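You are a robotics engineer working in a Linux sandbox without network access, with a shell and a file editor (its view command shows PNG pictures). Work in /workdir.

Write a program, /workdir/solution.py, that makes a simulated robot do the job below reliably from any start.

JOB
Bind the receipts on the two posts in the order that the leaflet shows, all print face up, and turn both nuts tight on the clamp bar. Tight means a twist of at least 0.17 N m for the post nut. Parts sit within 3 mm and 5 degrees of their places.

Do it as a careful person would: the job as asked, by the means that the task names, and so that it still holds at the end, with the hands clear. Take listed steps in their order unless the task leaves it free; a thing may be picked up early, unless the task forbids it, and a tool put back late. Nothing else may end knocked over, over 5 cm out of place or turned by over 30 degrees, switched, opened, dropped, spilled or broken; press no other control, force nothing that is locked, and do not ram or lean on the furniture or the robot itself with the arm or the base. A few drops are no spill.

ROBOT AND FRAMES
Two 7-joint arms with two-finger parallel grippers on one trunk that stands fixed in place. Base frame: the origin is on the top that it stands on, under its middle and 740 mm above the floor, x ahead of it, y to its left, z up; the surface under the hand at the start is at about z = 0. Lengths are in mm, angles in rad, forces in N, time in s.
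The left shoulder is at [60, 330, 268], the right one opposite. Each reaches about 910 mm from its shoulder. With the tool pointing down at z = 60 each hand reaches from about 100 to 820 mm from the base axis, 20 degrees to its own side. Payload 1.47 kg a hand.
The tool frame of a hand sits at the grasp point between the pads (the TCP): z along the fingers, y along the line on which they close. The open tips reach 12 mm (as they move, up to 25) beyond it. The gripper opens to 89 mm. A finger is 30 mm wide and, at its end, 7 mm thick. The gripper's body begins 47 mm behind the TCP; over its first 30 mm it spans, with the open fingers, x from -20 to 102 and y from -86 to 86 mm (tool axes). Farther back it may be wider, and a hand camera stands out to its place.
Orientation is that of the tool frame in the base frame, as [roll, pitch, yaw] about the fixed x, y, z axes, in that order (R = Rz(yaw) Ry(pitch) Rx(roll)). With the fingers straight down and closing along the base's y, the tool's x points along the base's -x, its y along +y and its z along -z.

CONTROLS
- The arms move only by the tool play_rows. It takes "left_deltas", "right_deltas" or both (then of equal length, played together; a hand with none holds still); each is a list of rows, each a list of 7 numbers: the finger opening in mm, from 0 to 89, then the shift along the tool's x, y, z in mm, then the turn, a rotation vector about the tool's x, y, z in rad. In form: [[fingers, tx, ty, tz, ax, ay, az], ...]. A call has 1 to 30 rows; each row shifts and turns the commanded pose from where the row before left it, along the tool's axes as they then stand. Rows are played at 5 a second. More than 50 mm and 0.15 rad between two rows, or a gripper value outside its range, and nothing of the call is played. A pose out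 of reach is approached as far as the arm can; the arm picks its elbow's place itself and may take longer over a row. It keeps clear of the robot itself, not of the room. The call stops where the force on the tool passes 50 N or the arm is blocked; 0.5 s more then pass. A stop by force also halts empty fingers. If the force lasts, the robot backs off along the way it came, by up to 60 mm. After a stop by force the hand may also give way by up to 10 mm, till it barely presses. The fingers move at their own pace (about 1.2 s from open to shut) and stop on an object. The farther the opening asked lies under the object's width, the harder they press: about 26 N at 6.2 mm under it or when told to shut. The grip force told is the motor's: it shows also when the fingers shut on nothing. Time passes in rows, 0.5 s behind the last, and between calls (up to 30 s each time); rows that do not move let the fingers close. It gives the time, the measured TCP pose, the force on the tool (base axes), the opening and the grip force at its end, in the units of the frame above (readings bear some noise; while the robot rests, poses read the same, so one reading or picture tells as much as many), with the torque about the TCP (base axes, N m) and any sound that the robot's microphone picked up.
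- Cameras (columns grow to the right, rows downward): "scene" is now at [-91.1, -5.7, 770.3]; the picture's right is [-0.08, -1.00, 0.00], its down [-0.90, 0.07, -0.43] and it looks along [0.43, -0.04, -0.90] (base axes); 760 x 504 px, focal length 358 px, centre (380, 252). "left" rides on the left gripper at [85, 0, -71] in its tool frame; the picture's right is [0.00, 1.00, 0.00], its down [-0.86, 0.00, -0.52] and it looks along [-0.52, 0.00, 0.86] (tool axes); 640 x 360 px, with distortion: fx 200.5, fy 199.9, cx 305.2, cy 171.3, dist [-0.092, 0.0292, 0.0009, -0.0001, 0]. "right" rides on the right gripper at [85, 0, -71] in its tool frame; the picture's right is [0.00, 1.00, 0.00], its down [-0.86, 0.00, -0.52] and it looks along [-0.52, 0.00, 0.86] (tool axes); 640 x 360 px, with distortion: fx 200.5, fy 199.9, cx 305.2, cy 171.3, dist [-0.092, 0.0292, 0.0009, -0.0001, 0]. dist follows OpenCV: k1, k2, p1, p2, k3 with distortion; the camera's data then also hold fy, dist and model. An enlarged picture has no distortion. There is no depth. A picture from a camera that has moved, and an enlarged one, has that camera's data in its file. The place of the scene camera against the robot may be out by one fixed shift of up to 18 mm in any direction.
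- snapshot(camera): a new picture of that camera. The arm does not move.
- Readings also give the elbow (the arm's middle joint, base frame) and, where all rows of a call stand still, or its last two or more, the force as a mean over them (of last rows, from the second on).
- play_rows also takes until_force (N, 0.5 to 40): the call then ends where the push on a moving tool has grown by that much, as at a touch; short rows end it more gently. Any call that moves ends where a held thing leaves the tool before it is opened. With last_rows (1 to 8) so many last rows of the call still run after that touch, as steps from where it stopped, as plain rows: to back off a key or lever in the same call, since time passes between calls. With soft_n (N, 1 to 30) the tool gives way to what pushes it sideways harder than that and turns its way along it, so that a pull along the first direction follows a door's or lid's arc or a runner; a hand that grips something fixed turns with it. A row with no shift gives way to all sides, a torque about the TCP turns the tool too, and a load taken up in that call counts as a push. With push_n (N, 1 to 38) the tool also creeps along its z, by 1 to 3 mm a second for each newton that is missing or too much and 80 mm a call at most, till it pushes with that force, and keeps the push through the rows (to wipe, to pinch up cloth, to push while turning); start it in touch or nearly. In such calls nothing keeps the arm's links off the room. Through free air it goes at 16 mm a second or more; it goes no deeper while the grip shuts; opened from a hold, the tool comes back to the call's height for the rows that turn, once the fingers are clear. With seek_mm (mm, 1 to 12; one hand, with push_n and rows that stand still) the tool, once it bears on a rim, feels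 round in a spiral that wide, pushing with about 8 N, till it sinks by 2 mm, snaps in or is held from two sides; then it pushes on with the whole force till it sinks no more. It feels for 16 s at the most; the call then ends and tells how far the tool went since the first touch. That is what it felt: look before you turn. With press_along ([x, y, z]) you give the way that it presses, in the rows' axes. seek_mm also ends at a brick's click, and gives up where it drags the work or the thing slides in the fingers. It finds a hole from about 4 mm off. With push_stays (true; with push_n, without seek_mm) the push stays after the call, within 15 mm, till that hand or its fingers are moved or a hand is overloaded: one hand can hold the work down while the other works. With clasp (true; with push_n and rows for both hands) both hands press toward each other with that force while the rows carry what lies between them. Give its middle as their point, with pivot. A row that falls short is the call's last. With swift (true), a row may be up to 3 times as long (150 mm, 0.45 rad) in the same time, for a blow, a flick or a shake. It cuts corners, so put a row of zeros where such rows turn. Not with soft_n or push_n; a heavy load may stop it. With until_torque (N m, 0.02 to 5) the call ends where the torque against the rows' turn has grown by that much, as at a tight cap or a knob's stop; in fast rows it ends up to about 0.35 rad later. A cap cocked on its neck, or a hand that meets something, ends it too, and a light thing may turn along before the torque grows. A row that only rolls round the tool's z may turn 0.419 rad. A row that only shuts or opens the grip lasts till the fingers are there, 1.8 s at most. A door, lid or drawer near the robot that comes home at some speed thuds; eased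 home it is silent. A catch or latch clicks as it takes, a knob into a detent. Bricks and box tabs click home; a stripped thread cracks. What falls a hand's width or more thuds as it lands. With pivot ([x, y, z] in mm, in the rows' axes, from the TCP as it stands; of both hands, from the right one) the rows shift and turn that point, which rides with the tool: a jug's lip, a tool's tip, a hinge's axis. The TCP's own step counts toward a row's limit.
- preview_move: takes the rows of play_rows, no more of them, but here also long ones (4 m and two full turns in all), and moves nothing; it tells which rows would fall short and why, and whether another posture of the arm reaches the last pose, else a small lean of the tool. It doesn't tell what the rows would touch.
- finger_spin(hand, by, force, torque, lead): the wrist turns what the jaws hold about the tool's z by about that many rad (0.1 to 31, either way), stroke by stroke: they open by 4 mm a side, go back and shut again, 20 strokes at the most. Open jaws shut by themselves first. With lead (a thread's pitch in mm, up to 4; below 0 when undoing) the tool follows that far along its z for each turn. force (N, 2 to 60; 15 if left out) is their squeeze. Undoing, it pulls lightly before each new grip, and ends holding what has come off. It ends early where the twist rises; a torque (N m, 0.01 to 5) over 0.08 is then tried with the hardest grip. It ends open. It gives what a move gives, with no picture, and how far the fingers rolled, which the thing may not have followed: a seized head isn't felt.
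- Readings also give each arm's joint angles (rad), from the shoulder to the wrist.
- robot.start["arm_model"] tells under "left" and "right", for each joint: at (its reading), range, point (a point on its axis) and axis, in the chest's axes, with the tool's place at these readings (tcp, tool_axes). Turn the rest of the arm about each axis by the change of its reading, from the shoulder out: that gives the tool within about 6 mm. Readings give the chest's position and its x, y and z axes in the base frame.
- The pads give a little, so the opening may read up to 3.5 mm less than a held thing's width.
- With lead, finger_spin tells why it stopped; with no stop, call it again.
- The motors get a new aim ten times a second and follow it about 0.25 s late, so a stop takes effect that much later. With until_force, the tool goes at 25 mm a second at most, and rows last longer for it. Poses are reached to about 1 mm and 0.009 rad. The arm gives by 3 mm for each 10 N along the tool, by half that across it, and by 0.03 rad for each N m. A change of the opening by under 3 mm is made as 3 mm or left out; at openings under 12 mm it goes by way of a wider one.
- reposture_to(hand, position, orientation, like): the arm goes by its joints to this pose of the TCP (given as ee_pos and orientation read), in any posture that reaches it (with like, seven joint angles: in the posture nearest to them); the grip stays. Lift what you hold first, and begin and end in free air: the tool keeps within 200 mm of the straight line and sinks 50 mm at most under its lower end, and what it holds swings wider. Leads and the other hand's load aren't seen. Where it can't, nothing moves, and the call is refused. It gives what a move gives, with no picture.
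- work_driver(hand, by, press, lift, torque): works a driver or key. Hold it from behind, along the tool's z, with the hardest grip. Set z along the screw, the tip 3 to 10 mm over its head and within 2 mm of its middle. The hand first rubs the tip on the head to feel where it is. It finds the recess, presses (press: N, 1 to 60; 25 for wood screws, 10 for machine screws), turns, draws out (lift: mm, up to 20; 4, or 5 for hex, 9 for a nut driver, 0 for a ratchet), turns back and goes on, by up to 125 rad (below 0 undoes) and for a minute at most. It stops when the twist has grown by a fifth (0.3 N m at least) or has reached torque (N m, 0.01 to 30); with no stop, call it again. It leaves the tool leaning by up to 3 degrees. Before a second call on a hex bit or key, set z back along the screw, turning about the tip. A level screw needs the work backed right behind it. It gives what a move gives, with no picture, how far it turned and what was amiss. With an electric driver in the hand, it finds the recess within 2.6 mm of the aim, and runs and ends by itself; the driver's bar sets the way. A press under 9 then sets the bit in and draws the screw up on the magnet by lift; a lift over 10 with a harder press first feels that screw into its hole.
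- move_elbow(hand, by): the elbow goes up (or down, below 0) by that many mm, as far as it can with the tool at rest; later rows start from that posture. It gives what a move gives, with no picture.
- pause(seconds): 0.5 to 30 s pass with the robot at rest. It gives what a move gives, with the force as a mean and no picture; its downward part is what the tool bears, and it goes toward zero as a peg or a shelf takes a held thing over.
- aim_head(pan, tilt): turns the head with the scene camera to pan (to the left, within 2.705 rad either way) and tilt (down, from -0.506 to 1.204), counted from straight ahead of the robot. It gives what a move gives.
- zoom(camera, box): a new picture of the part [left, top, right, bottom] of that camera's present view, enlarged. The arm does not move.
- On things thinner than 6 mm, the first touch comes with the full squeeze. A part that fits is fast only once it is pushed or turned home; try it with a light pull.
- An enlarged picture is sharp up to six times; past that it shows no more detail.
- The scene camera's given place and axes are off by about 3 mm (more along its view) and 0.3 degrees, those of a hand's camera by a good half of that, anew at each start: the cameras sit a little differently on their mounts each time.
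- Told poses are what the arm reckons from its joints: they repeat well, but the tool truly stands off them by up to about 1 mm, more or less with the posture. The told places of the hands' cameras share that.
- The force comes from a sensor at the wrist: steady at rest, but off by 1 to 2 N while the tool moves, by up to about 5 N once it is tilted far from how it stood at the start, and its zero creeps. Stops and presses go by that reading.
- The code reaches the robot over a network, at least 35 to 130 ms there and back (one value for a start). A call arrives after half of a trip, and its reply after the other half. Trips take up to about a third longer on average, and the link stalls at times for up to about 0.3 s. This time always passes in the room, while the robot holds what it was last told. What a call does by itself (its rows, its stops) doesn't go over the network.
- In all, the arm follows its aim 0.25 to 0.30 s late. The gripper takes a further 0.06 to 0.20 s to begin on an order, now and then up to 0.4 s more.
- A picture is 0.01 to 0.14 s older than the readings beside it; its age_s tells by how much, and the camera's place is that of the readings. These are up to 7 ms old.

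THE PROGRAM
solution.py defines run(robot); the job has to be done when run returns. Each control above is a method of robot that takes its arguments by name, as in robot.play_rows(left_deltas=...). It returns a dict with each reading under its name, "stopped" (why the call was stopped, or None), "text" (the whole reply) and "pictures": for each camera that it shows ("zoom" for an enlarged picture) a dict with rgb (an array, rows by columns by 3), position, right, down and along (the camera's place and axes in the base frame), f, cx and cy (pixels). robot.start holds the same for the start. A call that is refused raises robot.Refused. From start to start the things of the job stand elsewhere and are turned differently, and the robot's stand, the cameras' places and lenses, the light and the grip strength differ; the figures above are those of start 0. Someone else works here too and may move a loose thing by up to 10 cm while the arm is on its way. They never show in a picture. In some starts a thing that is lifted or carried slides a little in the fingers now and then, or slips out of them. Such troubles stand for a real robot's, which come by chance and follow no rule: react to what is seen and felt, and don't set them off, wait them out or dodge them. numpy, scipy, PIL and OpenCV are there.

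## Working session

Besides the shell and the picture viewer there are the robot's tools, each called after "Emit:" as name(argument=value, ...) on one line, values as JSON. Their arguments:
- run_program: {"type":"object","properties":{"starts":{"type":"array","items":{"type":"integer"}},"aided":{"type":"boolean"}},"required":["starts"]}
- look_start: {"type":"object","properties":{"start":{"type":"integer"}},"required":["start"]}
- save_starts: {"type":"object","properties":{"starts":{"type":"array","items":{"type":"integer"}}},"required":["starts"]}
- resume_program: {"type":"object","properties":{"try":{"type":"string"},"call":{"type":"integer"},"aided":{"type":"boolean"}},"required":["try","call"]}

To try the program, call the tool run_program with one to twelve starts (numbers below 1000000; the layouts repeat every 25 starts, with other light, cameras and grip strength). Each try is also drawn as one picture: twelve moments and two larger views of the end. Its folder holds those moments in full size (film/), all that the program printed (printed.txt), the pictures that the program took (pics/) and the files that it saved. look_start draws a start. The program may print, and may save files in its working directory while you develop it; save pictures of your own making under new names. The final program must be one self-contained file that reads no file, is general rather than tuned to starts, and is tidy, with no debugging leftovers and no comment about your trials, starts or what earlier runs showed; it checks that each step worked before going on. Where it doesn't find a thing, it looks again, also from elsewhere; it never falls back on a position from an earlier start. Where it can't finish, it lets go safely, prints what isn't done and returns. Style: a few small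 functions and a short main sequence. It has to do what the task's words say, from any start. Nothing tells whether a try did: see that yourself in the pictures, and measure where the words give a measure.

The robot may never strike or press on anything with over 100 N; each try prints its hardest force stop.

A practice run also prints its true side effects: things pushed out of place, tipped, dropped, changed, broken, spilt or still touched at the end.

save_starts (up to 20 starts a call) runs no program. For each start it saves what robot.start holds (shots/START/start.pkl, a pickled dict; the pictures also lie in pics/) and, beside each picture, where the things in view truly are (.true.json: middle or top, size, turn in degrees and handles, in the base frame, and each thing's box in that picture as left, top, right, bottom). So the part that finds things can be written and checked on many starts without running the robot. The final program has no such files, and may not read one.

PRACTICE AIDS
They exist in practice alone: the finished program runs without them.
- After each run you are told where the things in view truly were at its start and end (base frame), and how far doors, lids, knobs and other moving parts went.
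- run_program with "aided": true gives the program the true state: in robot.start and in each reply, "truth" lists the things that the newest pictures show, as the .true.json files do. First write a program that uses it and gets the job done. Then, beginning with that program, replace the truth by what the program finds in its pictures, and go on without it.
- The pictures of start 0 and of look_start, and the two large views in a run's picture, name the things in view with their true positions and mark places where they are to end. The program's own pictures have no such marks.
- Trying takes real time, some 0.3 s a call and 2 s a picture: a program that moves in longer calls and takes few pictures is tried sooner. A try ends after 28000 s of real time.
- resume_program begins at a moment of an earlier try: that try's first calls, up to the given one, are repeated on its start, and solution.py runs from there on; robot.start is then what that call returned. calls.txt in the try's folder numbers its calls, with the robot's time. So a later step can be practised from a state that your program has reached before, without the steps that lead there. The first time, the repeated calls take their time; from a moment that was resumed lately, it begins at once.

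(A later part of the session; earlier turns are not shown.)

```bash
cd /workdir && sed -n 1,400p src/d_job.py
```

```text
# ---------------------------------------------------------------- finding

ELBOW_ROOM = 270    # nearer than this to an arm's base, the binder is hard to work at
CELL = 3            # of the map of the top
GRID = np.stack(np.meshgrid(np.arange(0, 540, CELL), np.arange(-560, 420, CELL), 0), -1)[:, :, 0]
POST_BLOCKS = tuple((np.eye(4), (x - 4, y - 4, 0), (x + 4, y + 4, z)) for x, y, z in POSTS)


class Job:
    """The robot, and what is known of the binder: the pose of its back and the parts on its posts."""

    def __init__(self, robot):
        self.arms, self.head = [Arm(robot, "right"), Arm(robot, "left")], Head(robot)
        self.binder, self.stack = None, []
        self.held = None        # hand, part and the tool pose at which it was taken
        self.tried = []         # holds or stances that were tried in the present step
        self.setbacks = 0       # how many that step has had
        self.room = None        # how far the bare wood reaches round each cell of the top
        self.chance = np.random.default_rng(0)

    def park(self, but=None):
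        for arm in self.arms:
            if arm is not but:
                arm.park()

    def seat(self, part, post=0):
        """The place of the next part, in the frame of the back."""
        top = sum(below.size[2] for below, _ in self.stack if below != NUT) + part.size[2]
        return level(*POSTS[post, :2], top) if part == NUT else level(-6, 15.5 * (part == BAR), top)

    def blocks(self):
        """The stack, in the frame of the back."""
        return tuple(as_block(part, seat) for part, seat in self.stack)

    def is_bound(self, part, place):
        """Whether this is a nut on a post, or another part in its seat."""
        seats = [self.seat(NUT, post) for post in range(2)] if part.nut else [at for bound, at in self.stack if bound == part]
        return any(np.linalg.norm((self.binder @ seat - place)[:3, 3]) < 15 for seat in seats)

    def room_at(self, points):
        return np.nan_to_num(sample(self.room, (points - GRID[0, 0, :2]) / CELL))

    def at_binder(self, place):
        return (np.abs(apply(inv(self.binder), place[:3, 3])[:2]) < (150, 75)).all()


def top_sheet(stack):
    """The uppermost sheet of the binder, with what stands on it, and its seat."""
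    part, seat = ([(BACK, np.eye(4))] + [item for item in stack if item[0] not in (BAR, NUT)])[-1]
    above = tuple(as_block(*item) for item in stack if item[0] in (BAR, NUT))
    return part if part == BACK else replace(part, label=(), load=moved(inv(seat), POST_BLOCKS + above)), seat


def calibrate(arm):
    """Finds where the camera sits on the hand by where it sees the fingers, if need be against another background."""
    for _ in range(2):
        picture = arm.look(space_round(FINGERS, arm.tool, 12))
        fits = [fit(picture, FINGERS, arm.tool @ level(*shift, 0), (10, 0.002)) for shift in circle(0, 0, 2.5, 6)]
        place, (quality,) = max(fits, key=lambda found: found[1])
        note("calibrate", arm.name, quality, apply(inv(place), picture["position"]), keep("fingers", picture, part=FINGERS, place=place))  #D
        if quality > 0.85:
            arm.eye = apply(inv(place), picture["position"])
            return
        arm.park()


def overview(camera, middle, extent):
    return camera.look(apply(middle, np.c_[box_corners(-1, -1, 1, 1) * extent, np.zeros(4)]))


def survey(job):
    """Cameras that overlook the top, each with the middle and the extent of its share: the head, then the hands."""
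    for _ in range(2):
        job.park()
        yield job.head, level(240, -80, 0), (290, 560)
    for arm, y in zip(np.repeat(job.arms, 2), (-450, -130, 130, 400)):
        job.park(but=arm)
        arm.opening = 89
        arm.travel(level(job.chance.uniform(340, 400), y + job.chance.uniform(-40, 40), 300) @ DOWN)
        yield arm, level(240, y, 0), (290, 340)


def identify(camera, options, place, blocks=(), extent=35, fallen=False):
    """In which of these ways an enlarged picture shows the part to lie near this place, and its pose or None."""
    heights = (0, 45) if fallen and not options[0].nut else (0,)
    picture = camera.look(np.vstack([space_round(options[0], raised(place, by), extent - 5) for by in heights]))
    blocks = [*blocks, *camera.blocks()]
    best = GOOD, None, options[0]
    for anyhow in range(1 + fallen):
        for part in options if best[0] < 0.75 else ():
            plane = along_ray(picture, place, place[2, 3] + part.size[2] - options[0].size[2])
            best = max(best, (*detect(picture, part, plane, (extent, extent), blocks, anyhow), part), key=lambda fit: fit[0])
    note("examine", best[2].name, best[2].lie, best[0], best[1], tried()[:best[1] is None], keep("examine", picture, part=best[2], place=place, blocks=blocks, extent=extent, fallen=fallen, found=best[1]))  #D
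    return best[2], best[1]


def examine(camera, part, place, blocks=(), extent=35, fallen=False):
    """The part's pose, or None if it does not lie so near this place."""
    return identify(camera, [part], place, blocks, extent, fallen)[1]


def sightings(job, options, height, fallen=False, looks=6):
    """In which way and at which level pose a part is seen to lie. The survey goes on only as far as they are asked for."""
    part = options[0]
    for look, (camera, middle, extent) in enumerate(itertools.islice(survey(job), looks)):
        picture, seen = overview(camera, middle, extent), []
        note("survey", part.name, keep("survey", picture, part=part, place=raised(middle, height), extent=extent, blocks=camera.blocks()))  #D
        shapes = options if part == BAR else [part]
        spots = [patches(picture, shape, raised(middle, height), extent, 7 if part.nut else 4) for shape in shapes]
        for patch in itertools.chain(*itertools.zip_longest(*spots)):
            if patch is not None and patch[0, 3] < 525:
                seen += [found for found in [identify(camera, options, patch, fallen=fallen)] if found[1] is not None]
            if seen and not (part.nut or look):
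                break
        for lie, place in seen:
            top = height + lie.size[2] - part.size[2]
            yield lie, level(*place[:2, 3], place[2, 3] if fallen and place[2, 3] > top + 25 else top, yaw_of(place))


def visit(job, place):
    """Brings an empty hand to where it sees this place from the side, if need be past the binder, and returns it."""
    def effort(arm, view, turn):
        behind = (view - place)[:2, 3] @ (job.binder - place)[:2, 3] > 0 and job.at_binder(place)
        turning = 2 if arm.parked else abs(arm.twist(view) - arm.twist(arm.aim)) / 3
        return awkwardness(job, arm, BAR, view) + turning + 3 * behind + 4 * (turn % 2)

    options = [(arm, viewpoint(level(*place[:3, 3], yaw_of(place) + turn * np.pi / 2) @ DOWN, side), turn)
               for arm in job.arms for turn in range(4) for side in (1, -1)]
    for arm, view, _ in sorted(options, key=lambda option: effort(*option)):
        job.park(but=arm)
        if abs(arm.twist(view)) < 2.95 and arm.reaches([view]):
            arm.opening = 89
            arm.travel(view)
            return arm
    raise NotFound("no hand gets a view")


def viewpoint(tool, side):
    """From where the hand sees what lies under this pose, beside what it holds."""
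    ahead = level(*tool[:2, 3], TRAVEL, yaw_of(tool))
    return ahead @ level(-30, 105 * side, 0) @ inv(ahead) @ at_height(tool, TRAVEL)


def binder_under(job, sheet, seat):
    """The binder's pose that follows from that of its uppermost sheet. The posts hide which way round a sheet lies."""
    yaw = yaw_of(job.binder) + wrap(2 * (yaw_of(sheet) - yaw_of(job.binder))) / 2
    return level(*sheet[:2, 3], BACK.size[2], yaw) @ level(-seat[0, 3], 0, 0)


def sight_binder(job, arm, guess, stack, blocks=(), extent=35):
    """Brings the binder's pose up to date, if it is seen near this guess with this stack, and tells whether it is.

    The uppermost sheet leads to it; the back and the posts are the proof.
    """
    top, seat = top_sheet(stack)
    sheet = examine(arm, top, guess @ seat, blocks, extent)
    guesses = [guess] + ([] if sheet is None else [binder_under(job, sheet, seat)])
    picture = arm.look(np.vstack([space_round(BACK, guesses[-1], 15), apply(guesses[-1], POSTS + (0, 0, 8))]))
    back, best = replace(BACK, load=tuple(as_block(*item) for item in stack)), GOOD
    for place in guesses:
        for _ in range(2):
            place, shares = fit(picture, back, level(*place[:2, 3], BACK.size[2], yaw_of(place)), (1.5, 0.002), [*blocks, *arm.blocks()])
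        if min(shares) > best:
            job.binder, best = place, min(shares)
    note("posts", np.array(shares), best, job.binder, keep("binder", picture, part=back, place=place, guess=guesses[-1], blocks=[*blocks, *arm.blocks()], tool=arm.tool))  #D
    return best > GOOD


def pinpoint(arm, part, place, blocks):
    """Corrects a pose by enlarged pictures of the two holes or post tips. Their spacing tells how far away they are."""
    marks, seen = POSTS if part == BACK else np.array(part.holes) * (1, 1, 0), []
    eye = apply(arm.tool, arm.eye)
    if part.nut or hidden(apply(place, marks), eye, [*blocks, *moved(place, part.load), *arm.blocks()]).any():
        note("pinpoint hidden")  #D
        return place
    for mark in marks:
        picture = arm.look(space_round(FINGERTIP, place @ level(*mark), 12))
        shift, clarity = best_shift(picture, place, mark_edges(part, mark, apply(inv(place), eye)))
        note("pinpoint", part.name, shift, clarity, keep("mark", picture, part=part, place=place, mark=mark, shift=shift))  #D
        if clarity < 0.3:
            return place
        seen.append(apply(place, mark + shift) - eye)
    scale = np.linalg.norm(marks[1] - marks[0]) / np.linalg.norm(seen[1] - seen[0])
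    left, right = apply(inv(place), eye + scale * np.array(seen))
    better = place @ level(*(left + right) / 2, np.arctan2(right[1] - left[1], right[0] - left[0])) @ level(*-marks.mean(0))
    note("pinpointed", part.name, "%.4f" % scale, inv(place) @ better)  #D
    return better if abs(scale - 1) < 0.03 else place


def find_binder(job):
    """Finds the binder by its uppermost sheet. If that is covered, the last pose seen stands."""
    top, seat = top_sheet(job.stack)
    for _, place in sightings(job, [top], BACK.size[2] + seat[2, 3], looks=6 if job.binder is None else 2):
        if top == BACK:
            job.binder = place
            return
        guess = binder_under(job, place, seat)
        with contextlib.suppress(NotFound):
            if sight_binder(job, visit(job, guess), guess, job.stack):
                return
    if job.binder is None:
        raise NotFound("the binder is not to be seen")


def map_top(job):
    """Notes how far the bare wood reaches round each point of the top."""
    camera, middle, extent = next(survey(job))
    picture = overview(camera, middle, extent)
    tints = np.nan_to_num(tint(sample(picture["smooth"], project(picture, GRID))) - picture["wood"], nan=9)
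    rough = cv2.morphologyEx(tints[..., 2], cv2.MORPH_GRADIENT, np.ones((3, 3))) > 0.22
    bare = (np.abs(cv2.blur(tints, (3, 3))) < (0.1, 0.14, 0.6)).all(-1) & ~rough
    job.room = CELL * cv2.distanceTransform(np.pad(bare, 1).astype(np.uint8), cv2.DIST_L2, 5)[1:-1, 1:-1]
    keep("spots", picture, part=BACK, spots=[], bare=bare)  #D


def free_spots(job, part):
    """Level poses for the part on bare wood where the hands work at ease, the roomiest first."""
    map_top(job)
    nearest, elbow_room = (190, ELBOW_ROOM + 20) if part == BACK else (130, 230)
    easy = (GRID[..., 0] > nearest) & (GRID[..., 0] < 420)
    for arm in job.arms:
        easy &= np.linalg.norm(GRID[..., :2] - arm.base, axis=2) > elbow_room
    angles = np.arange(8) * np.pi / 8
    ends = (part.size[0] - part.size[1]) / 2 * np.c_[np.cos(angles), np.sin(angles)]
    rooms = [np.min([job.room_at(GRID[..., :2] + way * end) for way in (-1, 0, 1)], 0) for end in ends]
    score = np.minimum(np.max(rooms, 0), 80) - np.linalg.norm(GRID - (280, 0, 0), axis=2) / 40
    score, spots = score * easy, []
    while len(spots) < 5 and score.max() > part.size[1] / 2 + 5:
        at = np.unravel_index(score.argmax(), score.shape)
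        spots.append(level(*GRID[at][:2], part.size[2], angles[np.argmax([each[at] for each in rooms])]))
        score[np.linalg.norm(GRID - GRID[at], axis=2) < 70] = 0
    note("spots", *spots)  #D
    return spots


# ---------------------------------------------------------------- picking up and putting down

def holding(part, place, turn, offset, lean):
    """A tool pose in the frame of the part, with the fingers along its long sides and clear of what lies under it."""
    depth = {BACK: 7, BAR: 7, BAR_ON_EDGE: 7, NUT: 11, NUT_ON_EDGE: 20, NUT_FACE_DOWN: 16}.get(part, min(10, part.size[2]))
    if part.tab and 8 < place[2, 3] < 19:       # on the rails of its rest
        depth = 6
    tips = level(0, 0, 15 * abs(np.sin(lean)) - depth, turn) @ level(offset, 0, 0) @ DOWN @ pose(turn=(0, lean, 0))
    return drawn_back(tips, fingertip(part.size[1]))


def symmetric(part, place):
    """The poses in which the part looks as it does at this one."""
    count = {NUT: 8, NUT_FACE_DOWN: 8, BAR: 2, BAR_ON_EDGE: 2}.get(part, 1)
    return [place @ level(0, 0, 0, 2 * np.pi * i / count) for i in range(count)]


def bumps(job, part, tool):
    """Whether the gripper, open round this part, would touch the posts or the stack."""
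    top = job.seat(COVER)[2, 3] - COVER.size[2]
    points = [contour(outline(BACK), np.zeros(3))[:, :3], contour(outline(COVER, -2), np.zeros(3), top, top)[:, :3] - (6, 0, 0),
              *(POSTS - (0, 0, below) for below in range(0, 70, 10))]
    x, y, z = apply(inv(tool) @ job.binder, np.vstack(points)).T
    aside = abs(y) - part.size[1] / 2
    fingers = (abs(x) < 20) & (aside > 4) & (aside < np.where(z < -8, 48, 18)) & (z < 15)
    body = (abs(x) < 24 - z / 7) & (abs(y) < 65) & (z < -44)
    camera = (x > 55) & (x < 107) & (abs(y) < 22) & (z < -44)
    return (fingers | body | camera).any()


def wrist_reach(arm, tool):
    return np.linalg.norm(drawn_back(tool, 270)[:2, 3] - arm.base)


def awkwardness(job, arm, part, tool):
    """Grows with the reach, the wrist's winding, and the hand's nearness to its base, the binder and other things."""
    wide = part.size[1] / 2 + 47
    foremost = apply(tool, [(0, wide, -12), (0, -wide, -12), (102, 0, -50), (-40, 0, -150), (-50, 0, -270)])[:, 0].max()
    clutter = 0
    if tilt_of(tool) > 0.9:
        clutter = (job.room_at(apply(tool, [[(0, 0, -back) for back in range(60, 300, 40)]])[..., :2]) < 15).mean()
    return (np.linalg.norm(tool[:2, 3] - arm.base) / 400 + abs(arm.twist(tool)) / 8 + max(0, foremost - 490) / 30
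            + max(0, 215 - wrist_reach(arm, tool)) / 8 + 20 * bumps(job, part, tool) + 2 * clutter)


def grasps(part):
    """Turn, offset along the part and lean of the holds to choose from. What has fallen over is held so that it can be swung back."""
    all_round = np.arange(24) * np.pi / 12
    if part == NUT:
        return [(turn, 3 * (lean > 0), lean) for turn in all_round for lean in (0, 0.25, 0.5, 0.7, 0.85)]
    if part == FINGERTIP:
        return itertools.product(all_round[::2], [14], (0.25, 0.5, 0.75))
    if part.nut:
        return [(0, 5, -0.2), (0, 5, 0)] if part == NUT_ON_EDGE else [(turn, 10, 1.15) for turn in all_round]
    if part.lie == "face down":
        return [*itertools.product((0, np.pi), (-45, -30), (1.0, 0.85)), *itertools.product((0, np.pi), (0, -25), [0.25])]
    offsets = (-6, 6, -25, -35, -50) if part == BACK else (0, -25, 25) if part.tab else (0, -20, 20, -45)
    return itertools.product((0, np.pi), offsets, (0, 0.25, 0.45, 0.65))


def tipped(part, hold):
    """The tool's pose over a spot from which the part, once let go, falls one step nearer to lying as it should."""
    if part.sheet and tilt_of(hold) > 0.8:
        return level(-hold[0, 3], 0, 0) @ hold @ pose(turn=(0, -2, 0))
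    return hold @ pose(turn={BAR_ON_EDGE: (0.65, 0, 0), NUT_ON_EDGE: (0, 1.2, 0), NUT_FACE_DOWN: (0, -1.4, 0)}.get(part, (0, 0, 0)))


def same_footing(part, tool, other):
    """Whether the fingers come down in the same places at these two poses."""
    tips = [apply(each, (0, 0, fingertip(part.size[1]))) for each in (tool, other)]
    return np.linalg.norm(tips[0] - tips[1]) < 12 and abs(tool[:3, 1] @ other[:3, 1]) > 0.98


def choose(job, part, place, onward=None):
    """The plainest hand and hold that reach the part and, if there are any, one of the paths onward."""
    def cost(option):
        arm, (_, offset, lean), hold = option
        flush = part.thin and (part == COVER or job.setbacks or job.tried)     # only a fingertip's corner gets at its edge
        worn = sum(1.5 for earlier in job.tried if same_footing(part, place @ hold, earlier))
        best = {"flat": (0, 0.25 * bool(flush)), "on edge": (0, -0.2), "face down": (-45, 1.0)}[part.lie]
        return awkwardness(job, arm, part, place @ hold) + abs(offset - best[0]) / 25 + 8 * abs(lean - best[1]) + worn

    options = [(arm, grasp, holding(part, place, *grasp)) for arm in job.arms for grasp in grasps(part)]
    for arm, grasp, hold in sorted(options, key=cost):
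        tool, above = place @ hold, hover(place @ hold)
        if abs(arm.twist(above)) < 3.05 and 185 < wrist_reach(arm, above) < 760 and not bumps(job, part, tool):
            paths = onward(arm, hold) if onward else [[above]]
            if paths:
                job.park(but=arm)
                there = [above, tool, above]
                if arm.reaches(there) and any(arm.reaches(there + arm.route(above, p[0]) + p[1:]) for p in paths):
                    note("choose", arm.name, np.array(grasp), cost((arm, grasp, hold)))  #D
                    return arm, grasp
    raise OutOfReach("no hand reaches the " + part.name)


def take(arm, part, tool):
    """Goes down round the part and grips it. Tells whether it is between the fingers.

    The fingers reach farther as they shut, so the hand feels for what lies under the part and leaves room for that.
    """
    arm.opening = part.size[1] + 10
    growth = fingertip(part.size[1]) - fingertip(arm.opening)
    beyond = 3 / -tool[2, 2] if part.thin else 1
    if arm.move(hover(tool), drawn_back(tool, min(85, TRAVEL - tool[2, 3]))):
        touched = not arm.move(drawn_back(tool, -growth - beyond), until_force=4)
        short = growth - (inv(tool) @ arm.tool)[2, 3]
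        if short < 7:
            arm.move(drawn_back(tool, short - 0.5 if touched and (part.thin or short > 0.5) else 0))
            arm.grip(part.size[1] - 7)
        note("take", part.name, tool, "short", short, (inv(tool) @ arm.tool)[:3, 3], "width", arm.width)  #D
    if not arm.holds(part):
        release(arm, part)
    return arm.holds(part)


def release(arm, part):
    arm.grip(part.size[1] + 9)
    arm.move(hover(arm.aim), step=25)


def grasp_at(job, part, place, onward=None):
    """Looks at the part from close by and grips it. Returns the hand."""
    for _ in range(4):
        arm, grasp = choose(job, part, place, onward)
        arm.opening = 89
        arm.travel(hover(place @ holding(part, place, *grasp)))
        expected, place = place, examine(arm, part, place, fallen=job.setbacks > 0)
        if place is None or job.is_bound(part, place) and not job.is_bound(part, expected):
            raise NotFound("the %s is no longer where it was seen" % part.name)
        place = min(symmetric(part, place), key=lambda same: np.linalg.norm(turn_of(inv(expected) @ same)))
        if np.linalg.norm(turn_of(inv(expected) @ place)) < 0.2 and abs(place[2, 3] - expected[2, 3]) < 15:
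            job.tried.append(place @ holding(part, place, *grasp))
            if take(arm, part, job.tried[-1]):
                arm.hold = inv(place) @ arm.aim
                return arm
    raise NoGrip("the %s could not be gripped" % part.name)


def lowest(part, place):
    rim = outline(part)
    return min(apply(place, np.c_[rim, np.full(len(rim), z)])[:, 2].min() for z in (0, -part.size[2]))


def pick(job, part, place, onward):
    """Grips the part and lifts it. At the binder it may be jammed on a post, so it is levelled and drawn straight up."""
    if tilt_of(place) > 0.3 and lowest(part, place) < 12 and job.setbacks % 3:
        raise NoGrip("the %s leans on something" % part.name)
    arm = grasp_at(job, part, place, onward)
    job.held, place = (arm, part, arm.aim), arm.carried()
    if job.at_binder(place):
        levelled = level(*place[:2, 3], place[2, 3] + 65 * np.sin(tilt_of(place)) + 2, yaw_of(place)) @ arm.hold
        arm.move(levelled, at_height(levelled, TRAVEL), step=8, until_force=15)
    else:
        arm.move(drawn_back(arm.aim, 25), step=12)
    arm.move(hover(arm.aim), step=30)
    if not arm.holds(part):
        raise Setback("the %s slipped out" % part.name)
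    return arm


def fetch(job, part, onward):
    """Finds the part and lifts it. If it lies badly for that, it is put right instead, which counts as a setback."""
```

```bash
cd /workdir && sed -n 400,800p src/d_job.py; cat src/z_debug.py
```

```text
    """Finds the part and lifts it. If it lies badly for that, it is put right instead, which counts as a setback."""
    fallen = job.setbacks > 0
    for lie, place in sightings(job, lies(part), part.size[2] + 12 * part.thin, fallen):
        try:
            if (fallen or lie != part) and not job.is_bound(part, place):
                lie, place = identify(visit(job, place), lies(part), raised(place, part.size[2] - lie.size[2]), fallen=fallen)
            if place is None or job.is_bound(part, place):
                continue
            if lie == part:
                with contextlib.suppress(OutOfReach):
                    return pick(job, part, place, onward)
            set_aside(job, lie, place)
        except NotFound:
            continue
        except (OutOfReach, NoGrip):
            if not fallen:
                raise
            drag(job, lie, place)
        raise Setback("the %s had to be put right first" % part.name)
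    raise NotFound("the %s is not to be seen" % part.name)


def put_down(job, tool):
    """Lowers what is held until it rests, about at this tool pose, and lets go."""
    arm, part, _ = job.held
    arm.move(raised(drawn_back(tool, 20), 20))
    arm.move(raised(tool, 10), raised(tool, -2), until_force=4)
    release(arm, part)
    job.held = None


def set_aside(job, part, place=None):
    """Lays the part on a free spot and returns that. One that has fallen over is set down slanted, so that it falls back."""
    turns = (0, 4) if part.lie == "flat" and not part.nut else (0, 4, 2, 6, 1, 3, 5, 7)
    spots = [spot @ level(0, 0, 0, turn * np.pi / 4) for spot in free_spots(job, part) for turn in turns]

    def paths(arm, hold):
        tool = tipped(part, hold)
        tools = [at_height(spot, -lowest(part, tool @ inv(hold))) @ tool for spot in spots]
        return [[raised(hover(tool), max(0, tool[2, 3] - 35)), tool] for tool in tools if abs(arm.twist(tool)) < 2.8
                and 215 < wrist_reach(arm, tool) < 700 and awkwardness(job, arm, part, tool) < 3 and not near_wall(hover(tool))][:6]

    arm = fetch(job, part, paths) if place is None else pick(job, part, place, paths)
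    above, tool = reachable(arm, paths(arm, arm.hold))[0]
    arm.move(at_height(arm.aim, above[2, 3]))
    arm.travel(above)
    put_down(job, tool)
    return tool @ inv(arm.hold)


def drag(job, part, place):
    """Presses a fingertip on the part and slides it off the binder and toward bare wood, to lie flat and clear."""
    def merit(way):
        return job.at_binder(place) * way @ away / np.linalg.norm(way) / np.linalg.norm(away) - np.linalg.norm(way) / 300

    beside = apply(inv(job.binder), place[:3, 3])
    away = (place[:3, 3] - apply(job.binder, (np.clip(beside[0], -45, 45), 0, 0)))[:2]
    ways = [spot[:2, 3] - place[:2, 3] + 1e-3 for spot in free_spots(job, part)]
    way = max([*ways, 400 * away / np.linalg.norm(away)], key=merit)
    way *= np.clip(np.linalg.norm(way), 50, 100) / np.linalg.norm(way)
    inner = np.maximum(0, np.array(part.size[:2]) / 2 - 14) * job.chance.choice((0.3, 1, 1))
    point = level(*apply(place, (*np.clip(200 * (way @ place[:2, :2]) / np.linalg.norm(way), -inner, inner), 0)))
    arm, grasp = choose(job, FINGERTIP, point, lambda _, hold: [[level(*way, 0) @ point @ hold]])
    tool = point @ holding(FINGERTIP, point, *grasp)
    arm.opening = 0
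    arm.travel(hover(tool))
    arm.move(drawn_back(tool, 40))
    arm.move(drawn_back(tool, -15), step=2.5, until_force=3)
    note("drag", part.name, place, way, "short", -(inv(tool) @ arm.tool)[2, 3])  #D
    arm.play(arm.rest(4), **arm.pressing(4))
    arm.move(level(*way, 0) @ arm.aim, step=6, **arm.pressing(4))
    note("dragged", arm.tool)  #D
    arm.lift()


def make_room(job):
    """Moves the empty binder to where both hands get at it."""
    if min(np.linalg.norm(job.binder[:2, 3] - arm.base) for arm in job.arms) < ELBOW_ROOM:
        job.binder = set_aside(job, BACK)


def reachable(arm, paths):
    paths = [path for path in paths if arm.reaches(path)]
    if not paths:
        raise Setback("the %s hand cannot get there with what it holds" % arm.name)
    return paths


def recover(job):
    """Puts back what is held and clears the hands away."""
    if job.held and job.held[0].holds(job.held[1]):
        arm, _, tool = job.held
        arm.lift()
        arm.move(*arm.route(arm.aim, hover(tool)))
        put_down(job, tool)
    job.held = None
    for arm in job.arms:
        if not arm.parked:
            arm.grip(arm.width + 10)
            arm.park()


# ---------------------------------------------------------------- binding

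def ways_to(job, part, seat):
    """Gives, for a hand and a hold, the paths from a viewpoint to the seat."""
    def paths(arm, hold):
        goals = [job.binder @ same @ hold for same in symmetric(part, seat)]
        goals = [goal for goal in goals if abs(arm.twist(goal)) < 2.95 and (part != NUT or tilt_of(goal) < 0.2)
                 and wrist_reach(arm, goal) > 200 and not bumps(job, part, goal)]
        goals = sorted(goals, key=lambda goal: abs(arm.twist(goal)))[:3]
        return [[view, at_height(goal, TRAVEL), goal] for goal in goals
                for view in sorted((viewpoint(goal, 1), viewpoint(goal, -1)), key=lambda view: np.linalg.norm((view - arm.aim)[:2, 3]))
                if view[0, 3] < 480]
    return paths


def check_hold(arm, part):
    """Measures how the part sits in the hand. Returns how far it has swung there."""
    guess = arm.carried()
    picture = arm.look(space_round(part, guess, 12))
    place, shares = fit(picture, part, guess, (3, 0.03) if part == NUT else (6, 0.15), arm.blocks())
    note("in hand", np.array(shares), inv(guess) @ place, keep("held", picture, part=part, place=place, guess=guess, blocks=arm.blocks(), tool=arm.tool))  #D
    if shares[0] < GOOD or not arm.holds(part):
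        raise Setback("the %s is not in the hand as it should be" % part.name)
    arm.hold = inv(place) @ arm.tool
    return np.linalg.norm(turn_of(inv(guess) @ place))


def line_up(job, arm, part, seat, attempt):
    """Measures the posts and the held part, and brings its holes just over them. Returns the tool's goal, or None."""
    paths = reachable(arm, ways_to(job, part, seat)(arm, arm.hold))
    view, _, goal = paths[attempt % len(paths)]
    seat, expected = inv(job.binder) @ goal @ inv(arm.hold), job.binder
    arm.travel(view)
    check_hold(arm, part)
    if not sight_binder(job, arm, expected, job.stack, [as_block(part, arm.carried())]):
        arm.travel(raised(view, 110) @ pose((60, 0, 0)))
        sight_binder(job, arm, expected, job.stack, [as_block(part, arm.carried())], 130)
        return None
    if np.linalg.norm(apply(job.binder, POSTS) - apply(expected, POSTS), axis=1).max() > 45:
        return None
    job.binder = pinpoint(arm, replace(BACK, load=job.blocks()), job.binder, [as_block(part, arm.carried())])
    above = raised(job.binder @ seat @ arm.hold, POSTS[0, 2] + 14 + part.size[2] - seat[2, 3])
    arm.move(at_height(above, max(TRAVEL, above[2, 3])), above)
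    check_hold(arm, part)
    arm.hold = inv(pinpoint(arm, part, arm.carried(), ())) @ arm.tool
    return job.binder @ seat @ arm.hold


def engage(job, arm, part, goal):
    """Eases a thin sheet just onto the posts. Tells whether both went through, for one that does not swings the sheet."""
    depth = job.binder[2, 3] + POSTS[0, 2] - 6 + part.size[2] + (goal - goal @ inv(arm.hold))[2, 3]
    peek(arm, part, at_height(goal, depth + 8))  #D
    arm.sink(at_height(goal, depth))
    note("engage: left", arm.tool[2, 3] - depth)  #D
    if arm.tool[2, 3] > depth + 2:
        arm.move(at_height(arm.aim, depth), step=2, until_force=6)
        note("eased: left", arm.tool[2, 3] - depth)  #D
    return check_hold(arm, part) < 0.07 and arm.tool[2, 3] < depth + 3


def lower(arm, part, goal):
    """Slides the part down the posts, feeling for the way where it catches. Tells whether it may be let go."""
    goal = raised(goal, {BAR: -0.7, COVER: 1.5, NUT: 6}.get(part, 6 if part.thin else 0))

    def caught():
        return arm.tool[2, 3] > goal[2, 3] + 1.9 and arm.holds(part)

    arm.sink(goal)
    note("lower: left", arm.tool[2, 3] - goal[2, 3])  #D
    for _ in range(0 if arm.stretched else 2):
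        if caught():
            arm.move(at_height(arm.aim, goal[2, 3]), step=4, until_force=7)
            note("pushed: left", arm.tool[2, 3] - goal[2, 3])  #D
        if caught():
            arm.play(arm.rest(3), seek_mm=2, **arm.pressing(6))
            note("sought: left", arm.tool[2, 3] - goal[2, 3])  #D
    return not caught()


def thread(job, part, seat):
    """Fetches the part and puts it on the posts. Returns the hand, which still holds it."""
    arm = fetch(job, part, ways_to(job, part, seat))
    for attempt in range(7):
        goal = line_up(job, arm, part, seat, attempt)
        if goal is not None and (not part.thin or attempt > 3 or engage(job, arm, part, goal)):
            if lower(arm, part, goal) or arm.carried()[2, 3] < 60:
                return arm
        arm.lift()
    raise Setback("the %s does not go onto the posts" % part.name)


def threaded(part, seat):
    """The part as it looks with the posts through its holes."""
    return replace(part, label=(), load=() if part == NUT else moved(inv(seat), POST_BLOCKS))


def on_posts(job, part, seat):
    """The part's pose if it is on the posts, at whatever height."""
    arm = visit(job, job.binder)
    if not sight_binder(job, arm, job.binder, job.stack + [(part, seat)]):
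        return None
    place = examine(arm, threaded(part, seat), job.binder @ seat)
    if place is None:
        return None
    place = min(symmetric(part, place), key=lambda same: np.linalg.norm(turn_of(inv(job.binder @ seat) @ same)))
    off = inv(job.binder @ seat) @ place
    note("on posts", part.name, off)  #D
    square = part == NUT or abs(yaw_of(off)) < 0.08
    return place if square and np.abs(off[:2, 3]).max() < 6 and off[2, 3] > -4 else None


def regrip(job, part, place):
    """Takes hold of a part that is on the posts, a nut with the fingers straight down. Returns the hand."""
    return grasp_at(job, part, place, lambda _, hold: [] if part == NUT and tilt_of(hold) > 0.1 else [[hover(place @ hold)]])


def bind(job, part, seat):
    """Puts the part on the posts and checks that it lies in its seat."""
    def seated():
        return place is not None and place[2, 3] < (job.binder @ seat)[2, 3] + 3.3

    place = on_posts(job, part, seat) if job.setbacks else None
    if part == NUT or not seated():
        if place is None:
            arm = thread(job, part, seat)
        else:
            arm = regrip(job, threaded(part, seat), place)
            lower(arm, part, at_height(place, (job.binder @ seat)[2, 3]) @ arm.hold)
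        job.held = None
        if part == NUT:
            run_down(arm, (job.binder @ seat)[2, 3])
        release(arm, part)
        place = on_posts(job, part, seat)
        if not seated():
            raise Setback("the %s does not lie in its seat" % part.name)
    job.stack.append((part, seat))


# ---------------------------------------------------------------- tightening

TIGHT = 0.21        # N m, with some margin
FACET = np.pi / 4   # the fingers grip a nut best on its flats, which lie this far apart
WRIST = 2.7         # how far the last joint is turned either way


def wind_back(arm, centre, facets):
    """Opens, goes back to the centre, winds the wrist back and grips the nut again. Returns the torque's zero."""
    arm.grip(37)
    arm.aim = arm.tool
    arm.move(level(*centre, yaw_of(arm.tool)) @ DOWN)
    arm.roll(-FACET * facets)
    zero = arm.torque
    arm.grip(15)
    if not arm.holds(NUT):
        raise Setback("the nut is not between the fingers")
    return zero


def run_down(arm, top):
    """Spins the gripped nut, whose top is to end at this height, in long strokes until it is snug."""
    for stroke in range(16):
        if stroke or arm.wrist > 1:
            wind_back(arm, (*arm.tool[:2, 3], top - 9.5 + fingertip(NUT.size[1])), int((WRIST + arm.wrist) / FACET))
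        free = arm.roll(WRIST - arm.wrist, push_n=5, until_torque=0.1)
        note("  run", arm.tool, "w", arm.width, "wrist", arm.wrist)  #D
        if not free:
            return
    raise Setback("the nut does not get snug")


def stances(job, seat):
    """Ways for one hand to turn this nut while the other blocks the far end of the stack, the plainest first.

    Each gives the blocking hand with its path, and the turning hand with its pose in the middle of a stroke.
    """
    nut, found = job.binder @ seat, []
    far_end = job.binder @ level(-6, 0, 38, np.pi * (seat[0, 3] > 0)) @ level(48, -WAD_SIZE[1] / 2, 0)
    for (blocker, turner), swing, lean, roll in itertools.product(
            itertools.permutations(job.arms), (0, 0.5, 1, 1.5), (0.4, 0.7), (-np.pi / 2, np.pi / 2)):
        slant = level(0, -15 * np.cos(swing) - 6 * np.sin(swing), 0, -swing) @ pose(turn=(0, lean, 0)) @ level(0, 0, 0, roll)
        beside, against = (drawn_back(far_end @ level(0, -gap, 0) @ slant @ DOWN, fingertip(0)) for gap in (12, 0))
        wrist = drawn_back(against, 270)
        grips = [level(*nut[:3, 3], turner.bearing(nut) + twist) @ holding(NUT, nut, 0, 0, 0) for twist in (-1.4, 0, 1.4)]
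        grip = min(grips, key=lambda tool: tool[:2, 0] @ (wrist - nut)[:2, 3])
        reaches = np.array([np.linalg.norm(at[:2, 3] - arm.base) for arm, at in ((blocker, wrist), (turner, nut))])
        crowding = max(0, against[:2, 0] @ (nut - against)[:2, 3])
        if abs(blocker.twist(against)) < 2.7 and reaches.min() > 190 and wrist[0, 3] < 540:
            cost = np.maximum(reaches, 330).sum() + 2 * crowding + 20 * abs(blocker.twist(against)) - 150 * lean
            found.append((cost, blocker, [at_height(beside, TRAVEL), beside, against], turner, grip))
    return [stance[1:] for stance in sorted(found, key=lambda stance: stance[0])]


def block(job, seat):
    """Sets one hand against the stack, so that it cannot turn along with this nut. Returns the stance."""
    job.park()
    for blocker, path, turner, grip in stances(job, seat)[len(job.tried):]:
        strokes = [grip @ pose(turn=(0, 0, way * FACET)) for way in (-1, 1)]
        job.tried.append(path)
        if reach_together({blocker: path, turner: [hover(grip), *strokes]}):
            note("stance", blocker.name, path[2], grip)  #D
            blocker.opening = 0
            blocker.travel(path[0])
            if not blocker.move(path[1], until_force=5):
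                raise Setback("something is in the way beside the binder")
            blocker.move(path[2], step=5, until_force=3)
            return blocker, path, turner, grip
    job.tried = []
    raise Setback("the hands cannot both get at the binder")


def turn_tight(arm):
    """Turns the gripped nut in short steps until its twist, read at rest, has twice been tight.

    Returns how far it turned before the first of these readings.
    """
    centre, tight = arm.tool[:3, 3], []
    for step in range(120):
        if step % 8 == 0:
            zero = wind_back(arm, centre, 2 if step else 1)
        arm.roll(FACET / 4)
        note("  turn", arm.tool, "w", arm.width, "twist", arm.torque - zero, "wrist", arm.wrist, "turned", (step + 1) * FACET / 4)  #D
        if arm.torque - zero > TIGHT and arm.holds(NUT):
            tight.append(step * FACET / 4)
        if len(tight) == 2:
            return tight[0]
    raise Setback("the nut does not get tight")


def tighten(job, seat):
    """Tightens a nut that is down. Returns how far it turned."""
    if not sight_binder(job, visit(job, job.binder), job.binder, job.stack):
        raise Setback("the binder has moved")
    blocker, path, arm, grip = block(job, seat)
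    arm.opening = 89
    arm.travel(hover(grip))
    place = examine(arm, NUT, job.binder @ seat)
    if place is None or not take(arm, NUT, level(*place[:2, 3], grip[2, 3], yaw_of(grip)) @ DOWN):
        raise Setback("the nut could not be gripped")
    turned = turn_tight(arm)
    release(arm, NUT)
    blocker.move(path[1])
    arm.park()
    return turned


def tighten_both(job):
    """Each nut eases the other as it squeezes the stack, so they are tightened in turn until one stays put."""
    for count, (_, seat) in enumerate(job.stack[-2:] * 4):
        if insist(job, tighten, seat) < 1.2 and count > 0:
            return
    raise Setback("the nuts keep turning")


# ---------------------------------------------------------------- the job

def insist(job, step, *arguments):
    """Does a step, and after a setback clears up, looks for the binder and begins it anew."""
    job.tried = []
    for job.setbacks in range(12):
        try:
            if job.setbacks and step is not find_binder:
                find_binder(job)
            return step(job, *arguments)
        except Setback as setback:
            print("Setback:", setback)
            trouble = setback
            recover(job)
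    raise trouble


def run(robot):
    job = Job(robot)
    try:
        for arm in job.arms:
            calibrate(arm)
        insist(job, find_binder)
        insist(job, make_room)
        insist(job, set_aside, COVER)       # it may lie on parts that go on before it
        for part in LEAFLET_ORDER:
            insist(job, bind, part, job.seat(part))
        for post in range(2):
            insist(job, bind, NUT, job.seat(NUT, post))
        tighten_both(job)
        print("Done: the receipts are bound and both nuts are tight.")
    except (Setback, robot.Refused) as trouble:
        missing = [part.name for part in (*LEAFLET_ORDER, NUT, NUT)[len(job.stack):]]
        print("Not done: %s. Still to do: %s." % (trouble, ", ".join(missing + ["the last tightening"])))
    recover(job)


import pickle, time
np.set_printoptions(precision=2, suppress=True, linewidth=200)
LOG, CALLS = [], [0, 0.0]


def show(place):
    return "[%.1f %.1f %.1f y%.1f t%.1f]" % (*place[:3, 3], np.degrees(yaw_of(place)), np.degrees(tilt_of(place)))


OUT = open("notes.txt", "w", buffering=1)
plain_print = print


def print(*items):
    plain_print(*items, file=OUT)
    if not str(items[0]).split()[0].isdigit() and items[0] != "bound":
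        plain_print(*items)


def note(*items):
    print("%4.0f #%d" % (CALLS[1], CALLS[0]), *[show(i) if getattr(i, "shape", 0) == (4, 4) else "%.2f" % i if isinstance(i, (float, np.floating)) else i for i in items])


def keep(tag, picture, **more):
    if "part" in more:
        more["part"] = dict(more["part"].__dict__)
    LOG.append(dict(tag=tag, t=CALLS[1], picture={k: v for k, v in picture.items() if k != "smooth"}, **more))
    return len(LOG) - 1


def tell(arm, reply, done):
    lines = [l for l in reply["text"].splitlines() if not l.startswith(("left_", "right_", "time", "chest", "head", "left joints", "right joints", "stopped", "picture", "stops so far"))]
    if not done or lines:
        note("  !", arm.name, arm.tool, "w", arm.width, "F", reply[arm.name + "_ft_force"], (reply["stopped"] or "")[:90], str(lines)[:220])


def tried():
    best = sorted(TRIED, key=lambda t: -t[0])[:2]
    del TRIED[:]
    return ["%.2f %s" % (q, show(p)) for q, p in best]


def peek(arm, part, goal):
    arm.sink(goal)
    place = arm.carried()
    mark = max(np.array(part.holes) * (1, 1, 0), key=lambda m: apply(inv(arm.hold), m)[0])
    keep("peek", arm.look(space_round(FINGERTIP, place @ level(*mark), 8)), part=part, place=place, mark=mark)


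class Spy:
    def __init__(self, robot):
        self.robot = robot

    def __getattr__(self, name):
        thing = getattr(self.robot, name)
        if name in ("start", "Refused"):
            return thing

        def call(**arguments):
            reply = thing(**arguments)
            CALLS[0] += 1
            CALLS[1] = reply.get("time", CALLS[1])
            return reply
        return call


plain_run = run


def run(robot):
    began = time.process_time()
    try:
        plain_run(Spy(robot))
    finally:
        pickle.dump(LOG, open("log.pkl", "wb"))
        print("end: robot time %.0f, calls %d, cpu %.0f" % (CALLS[1], CALLS[0], time.process_time() - began))
```

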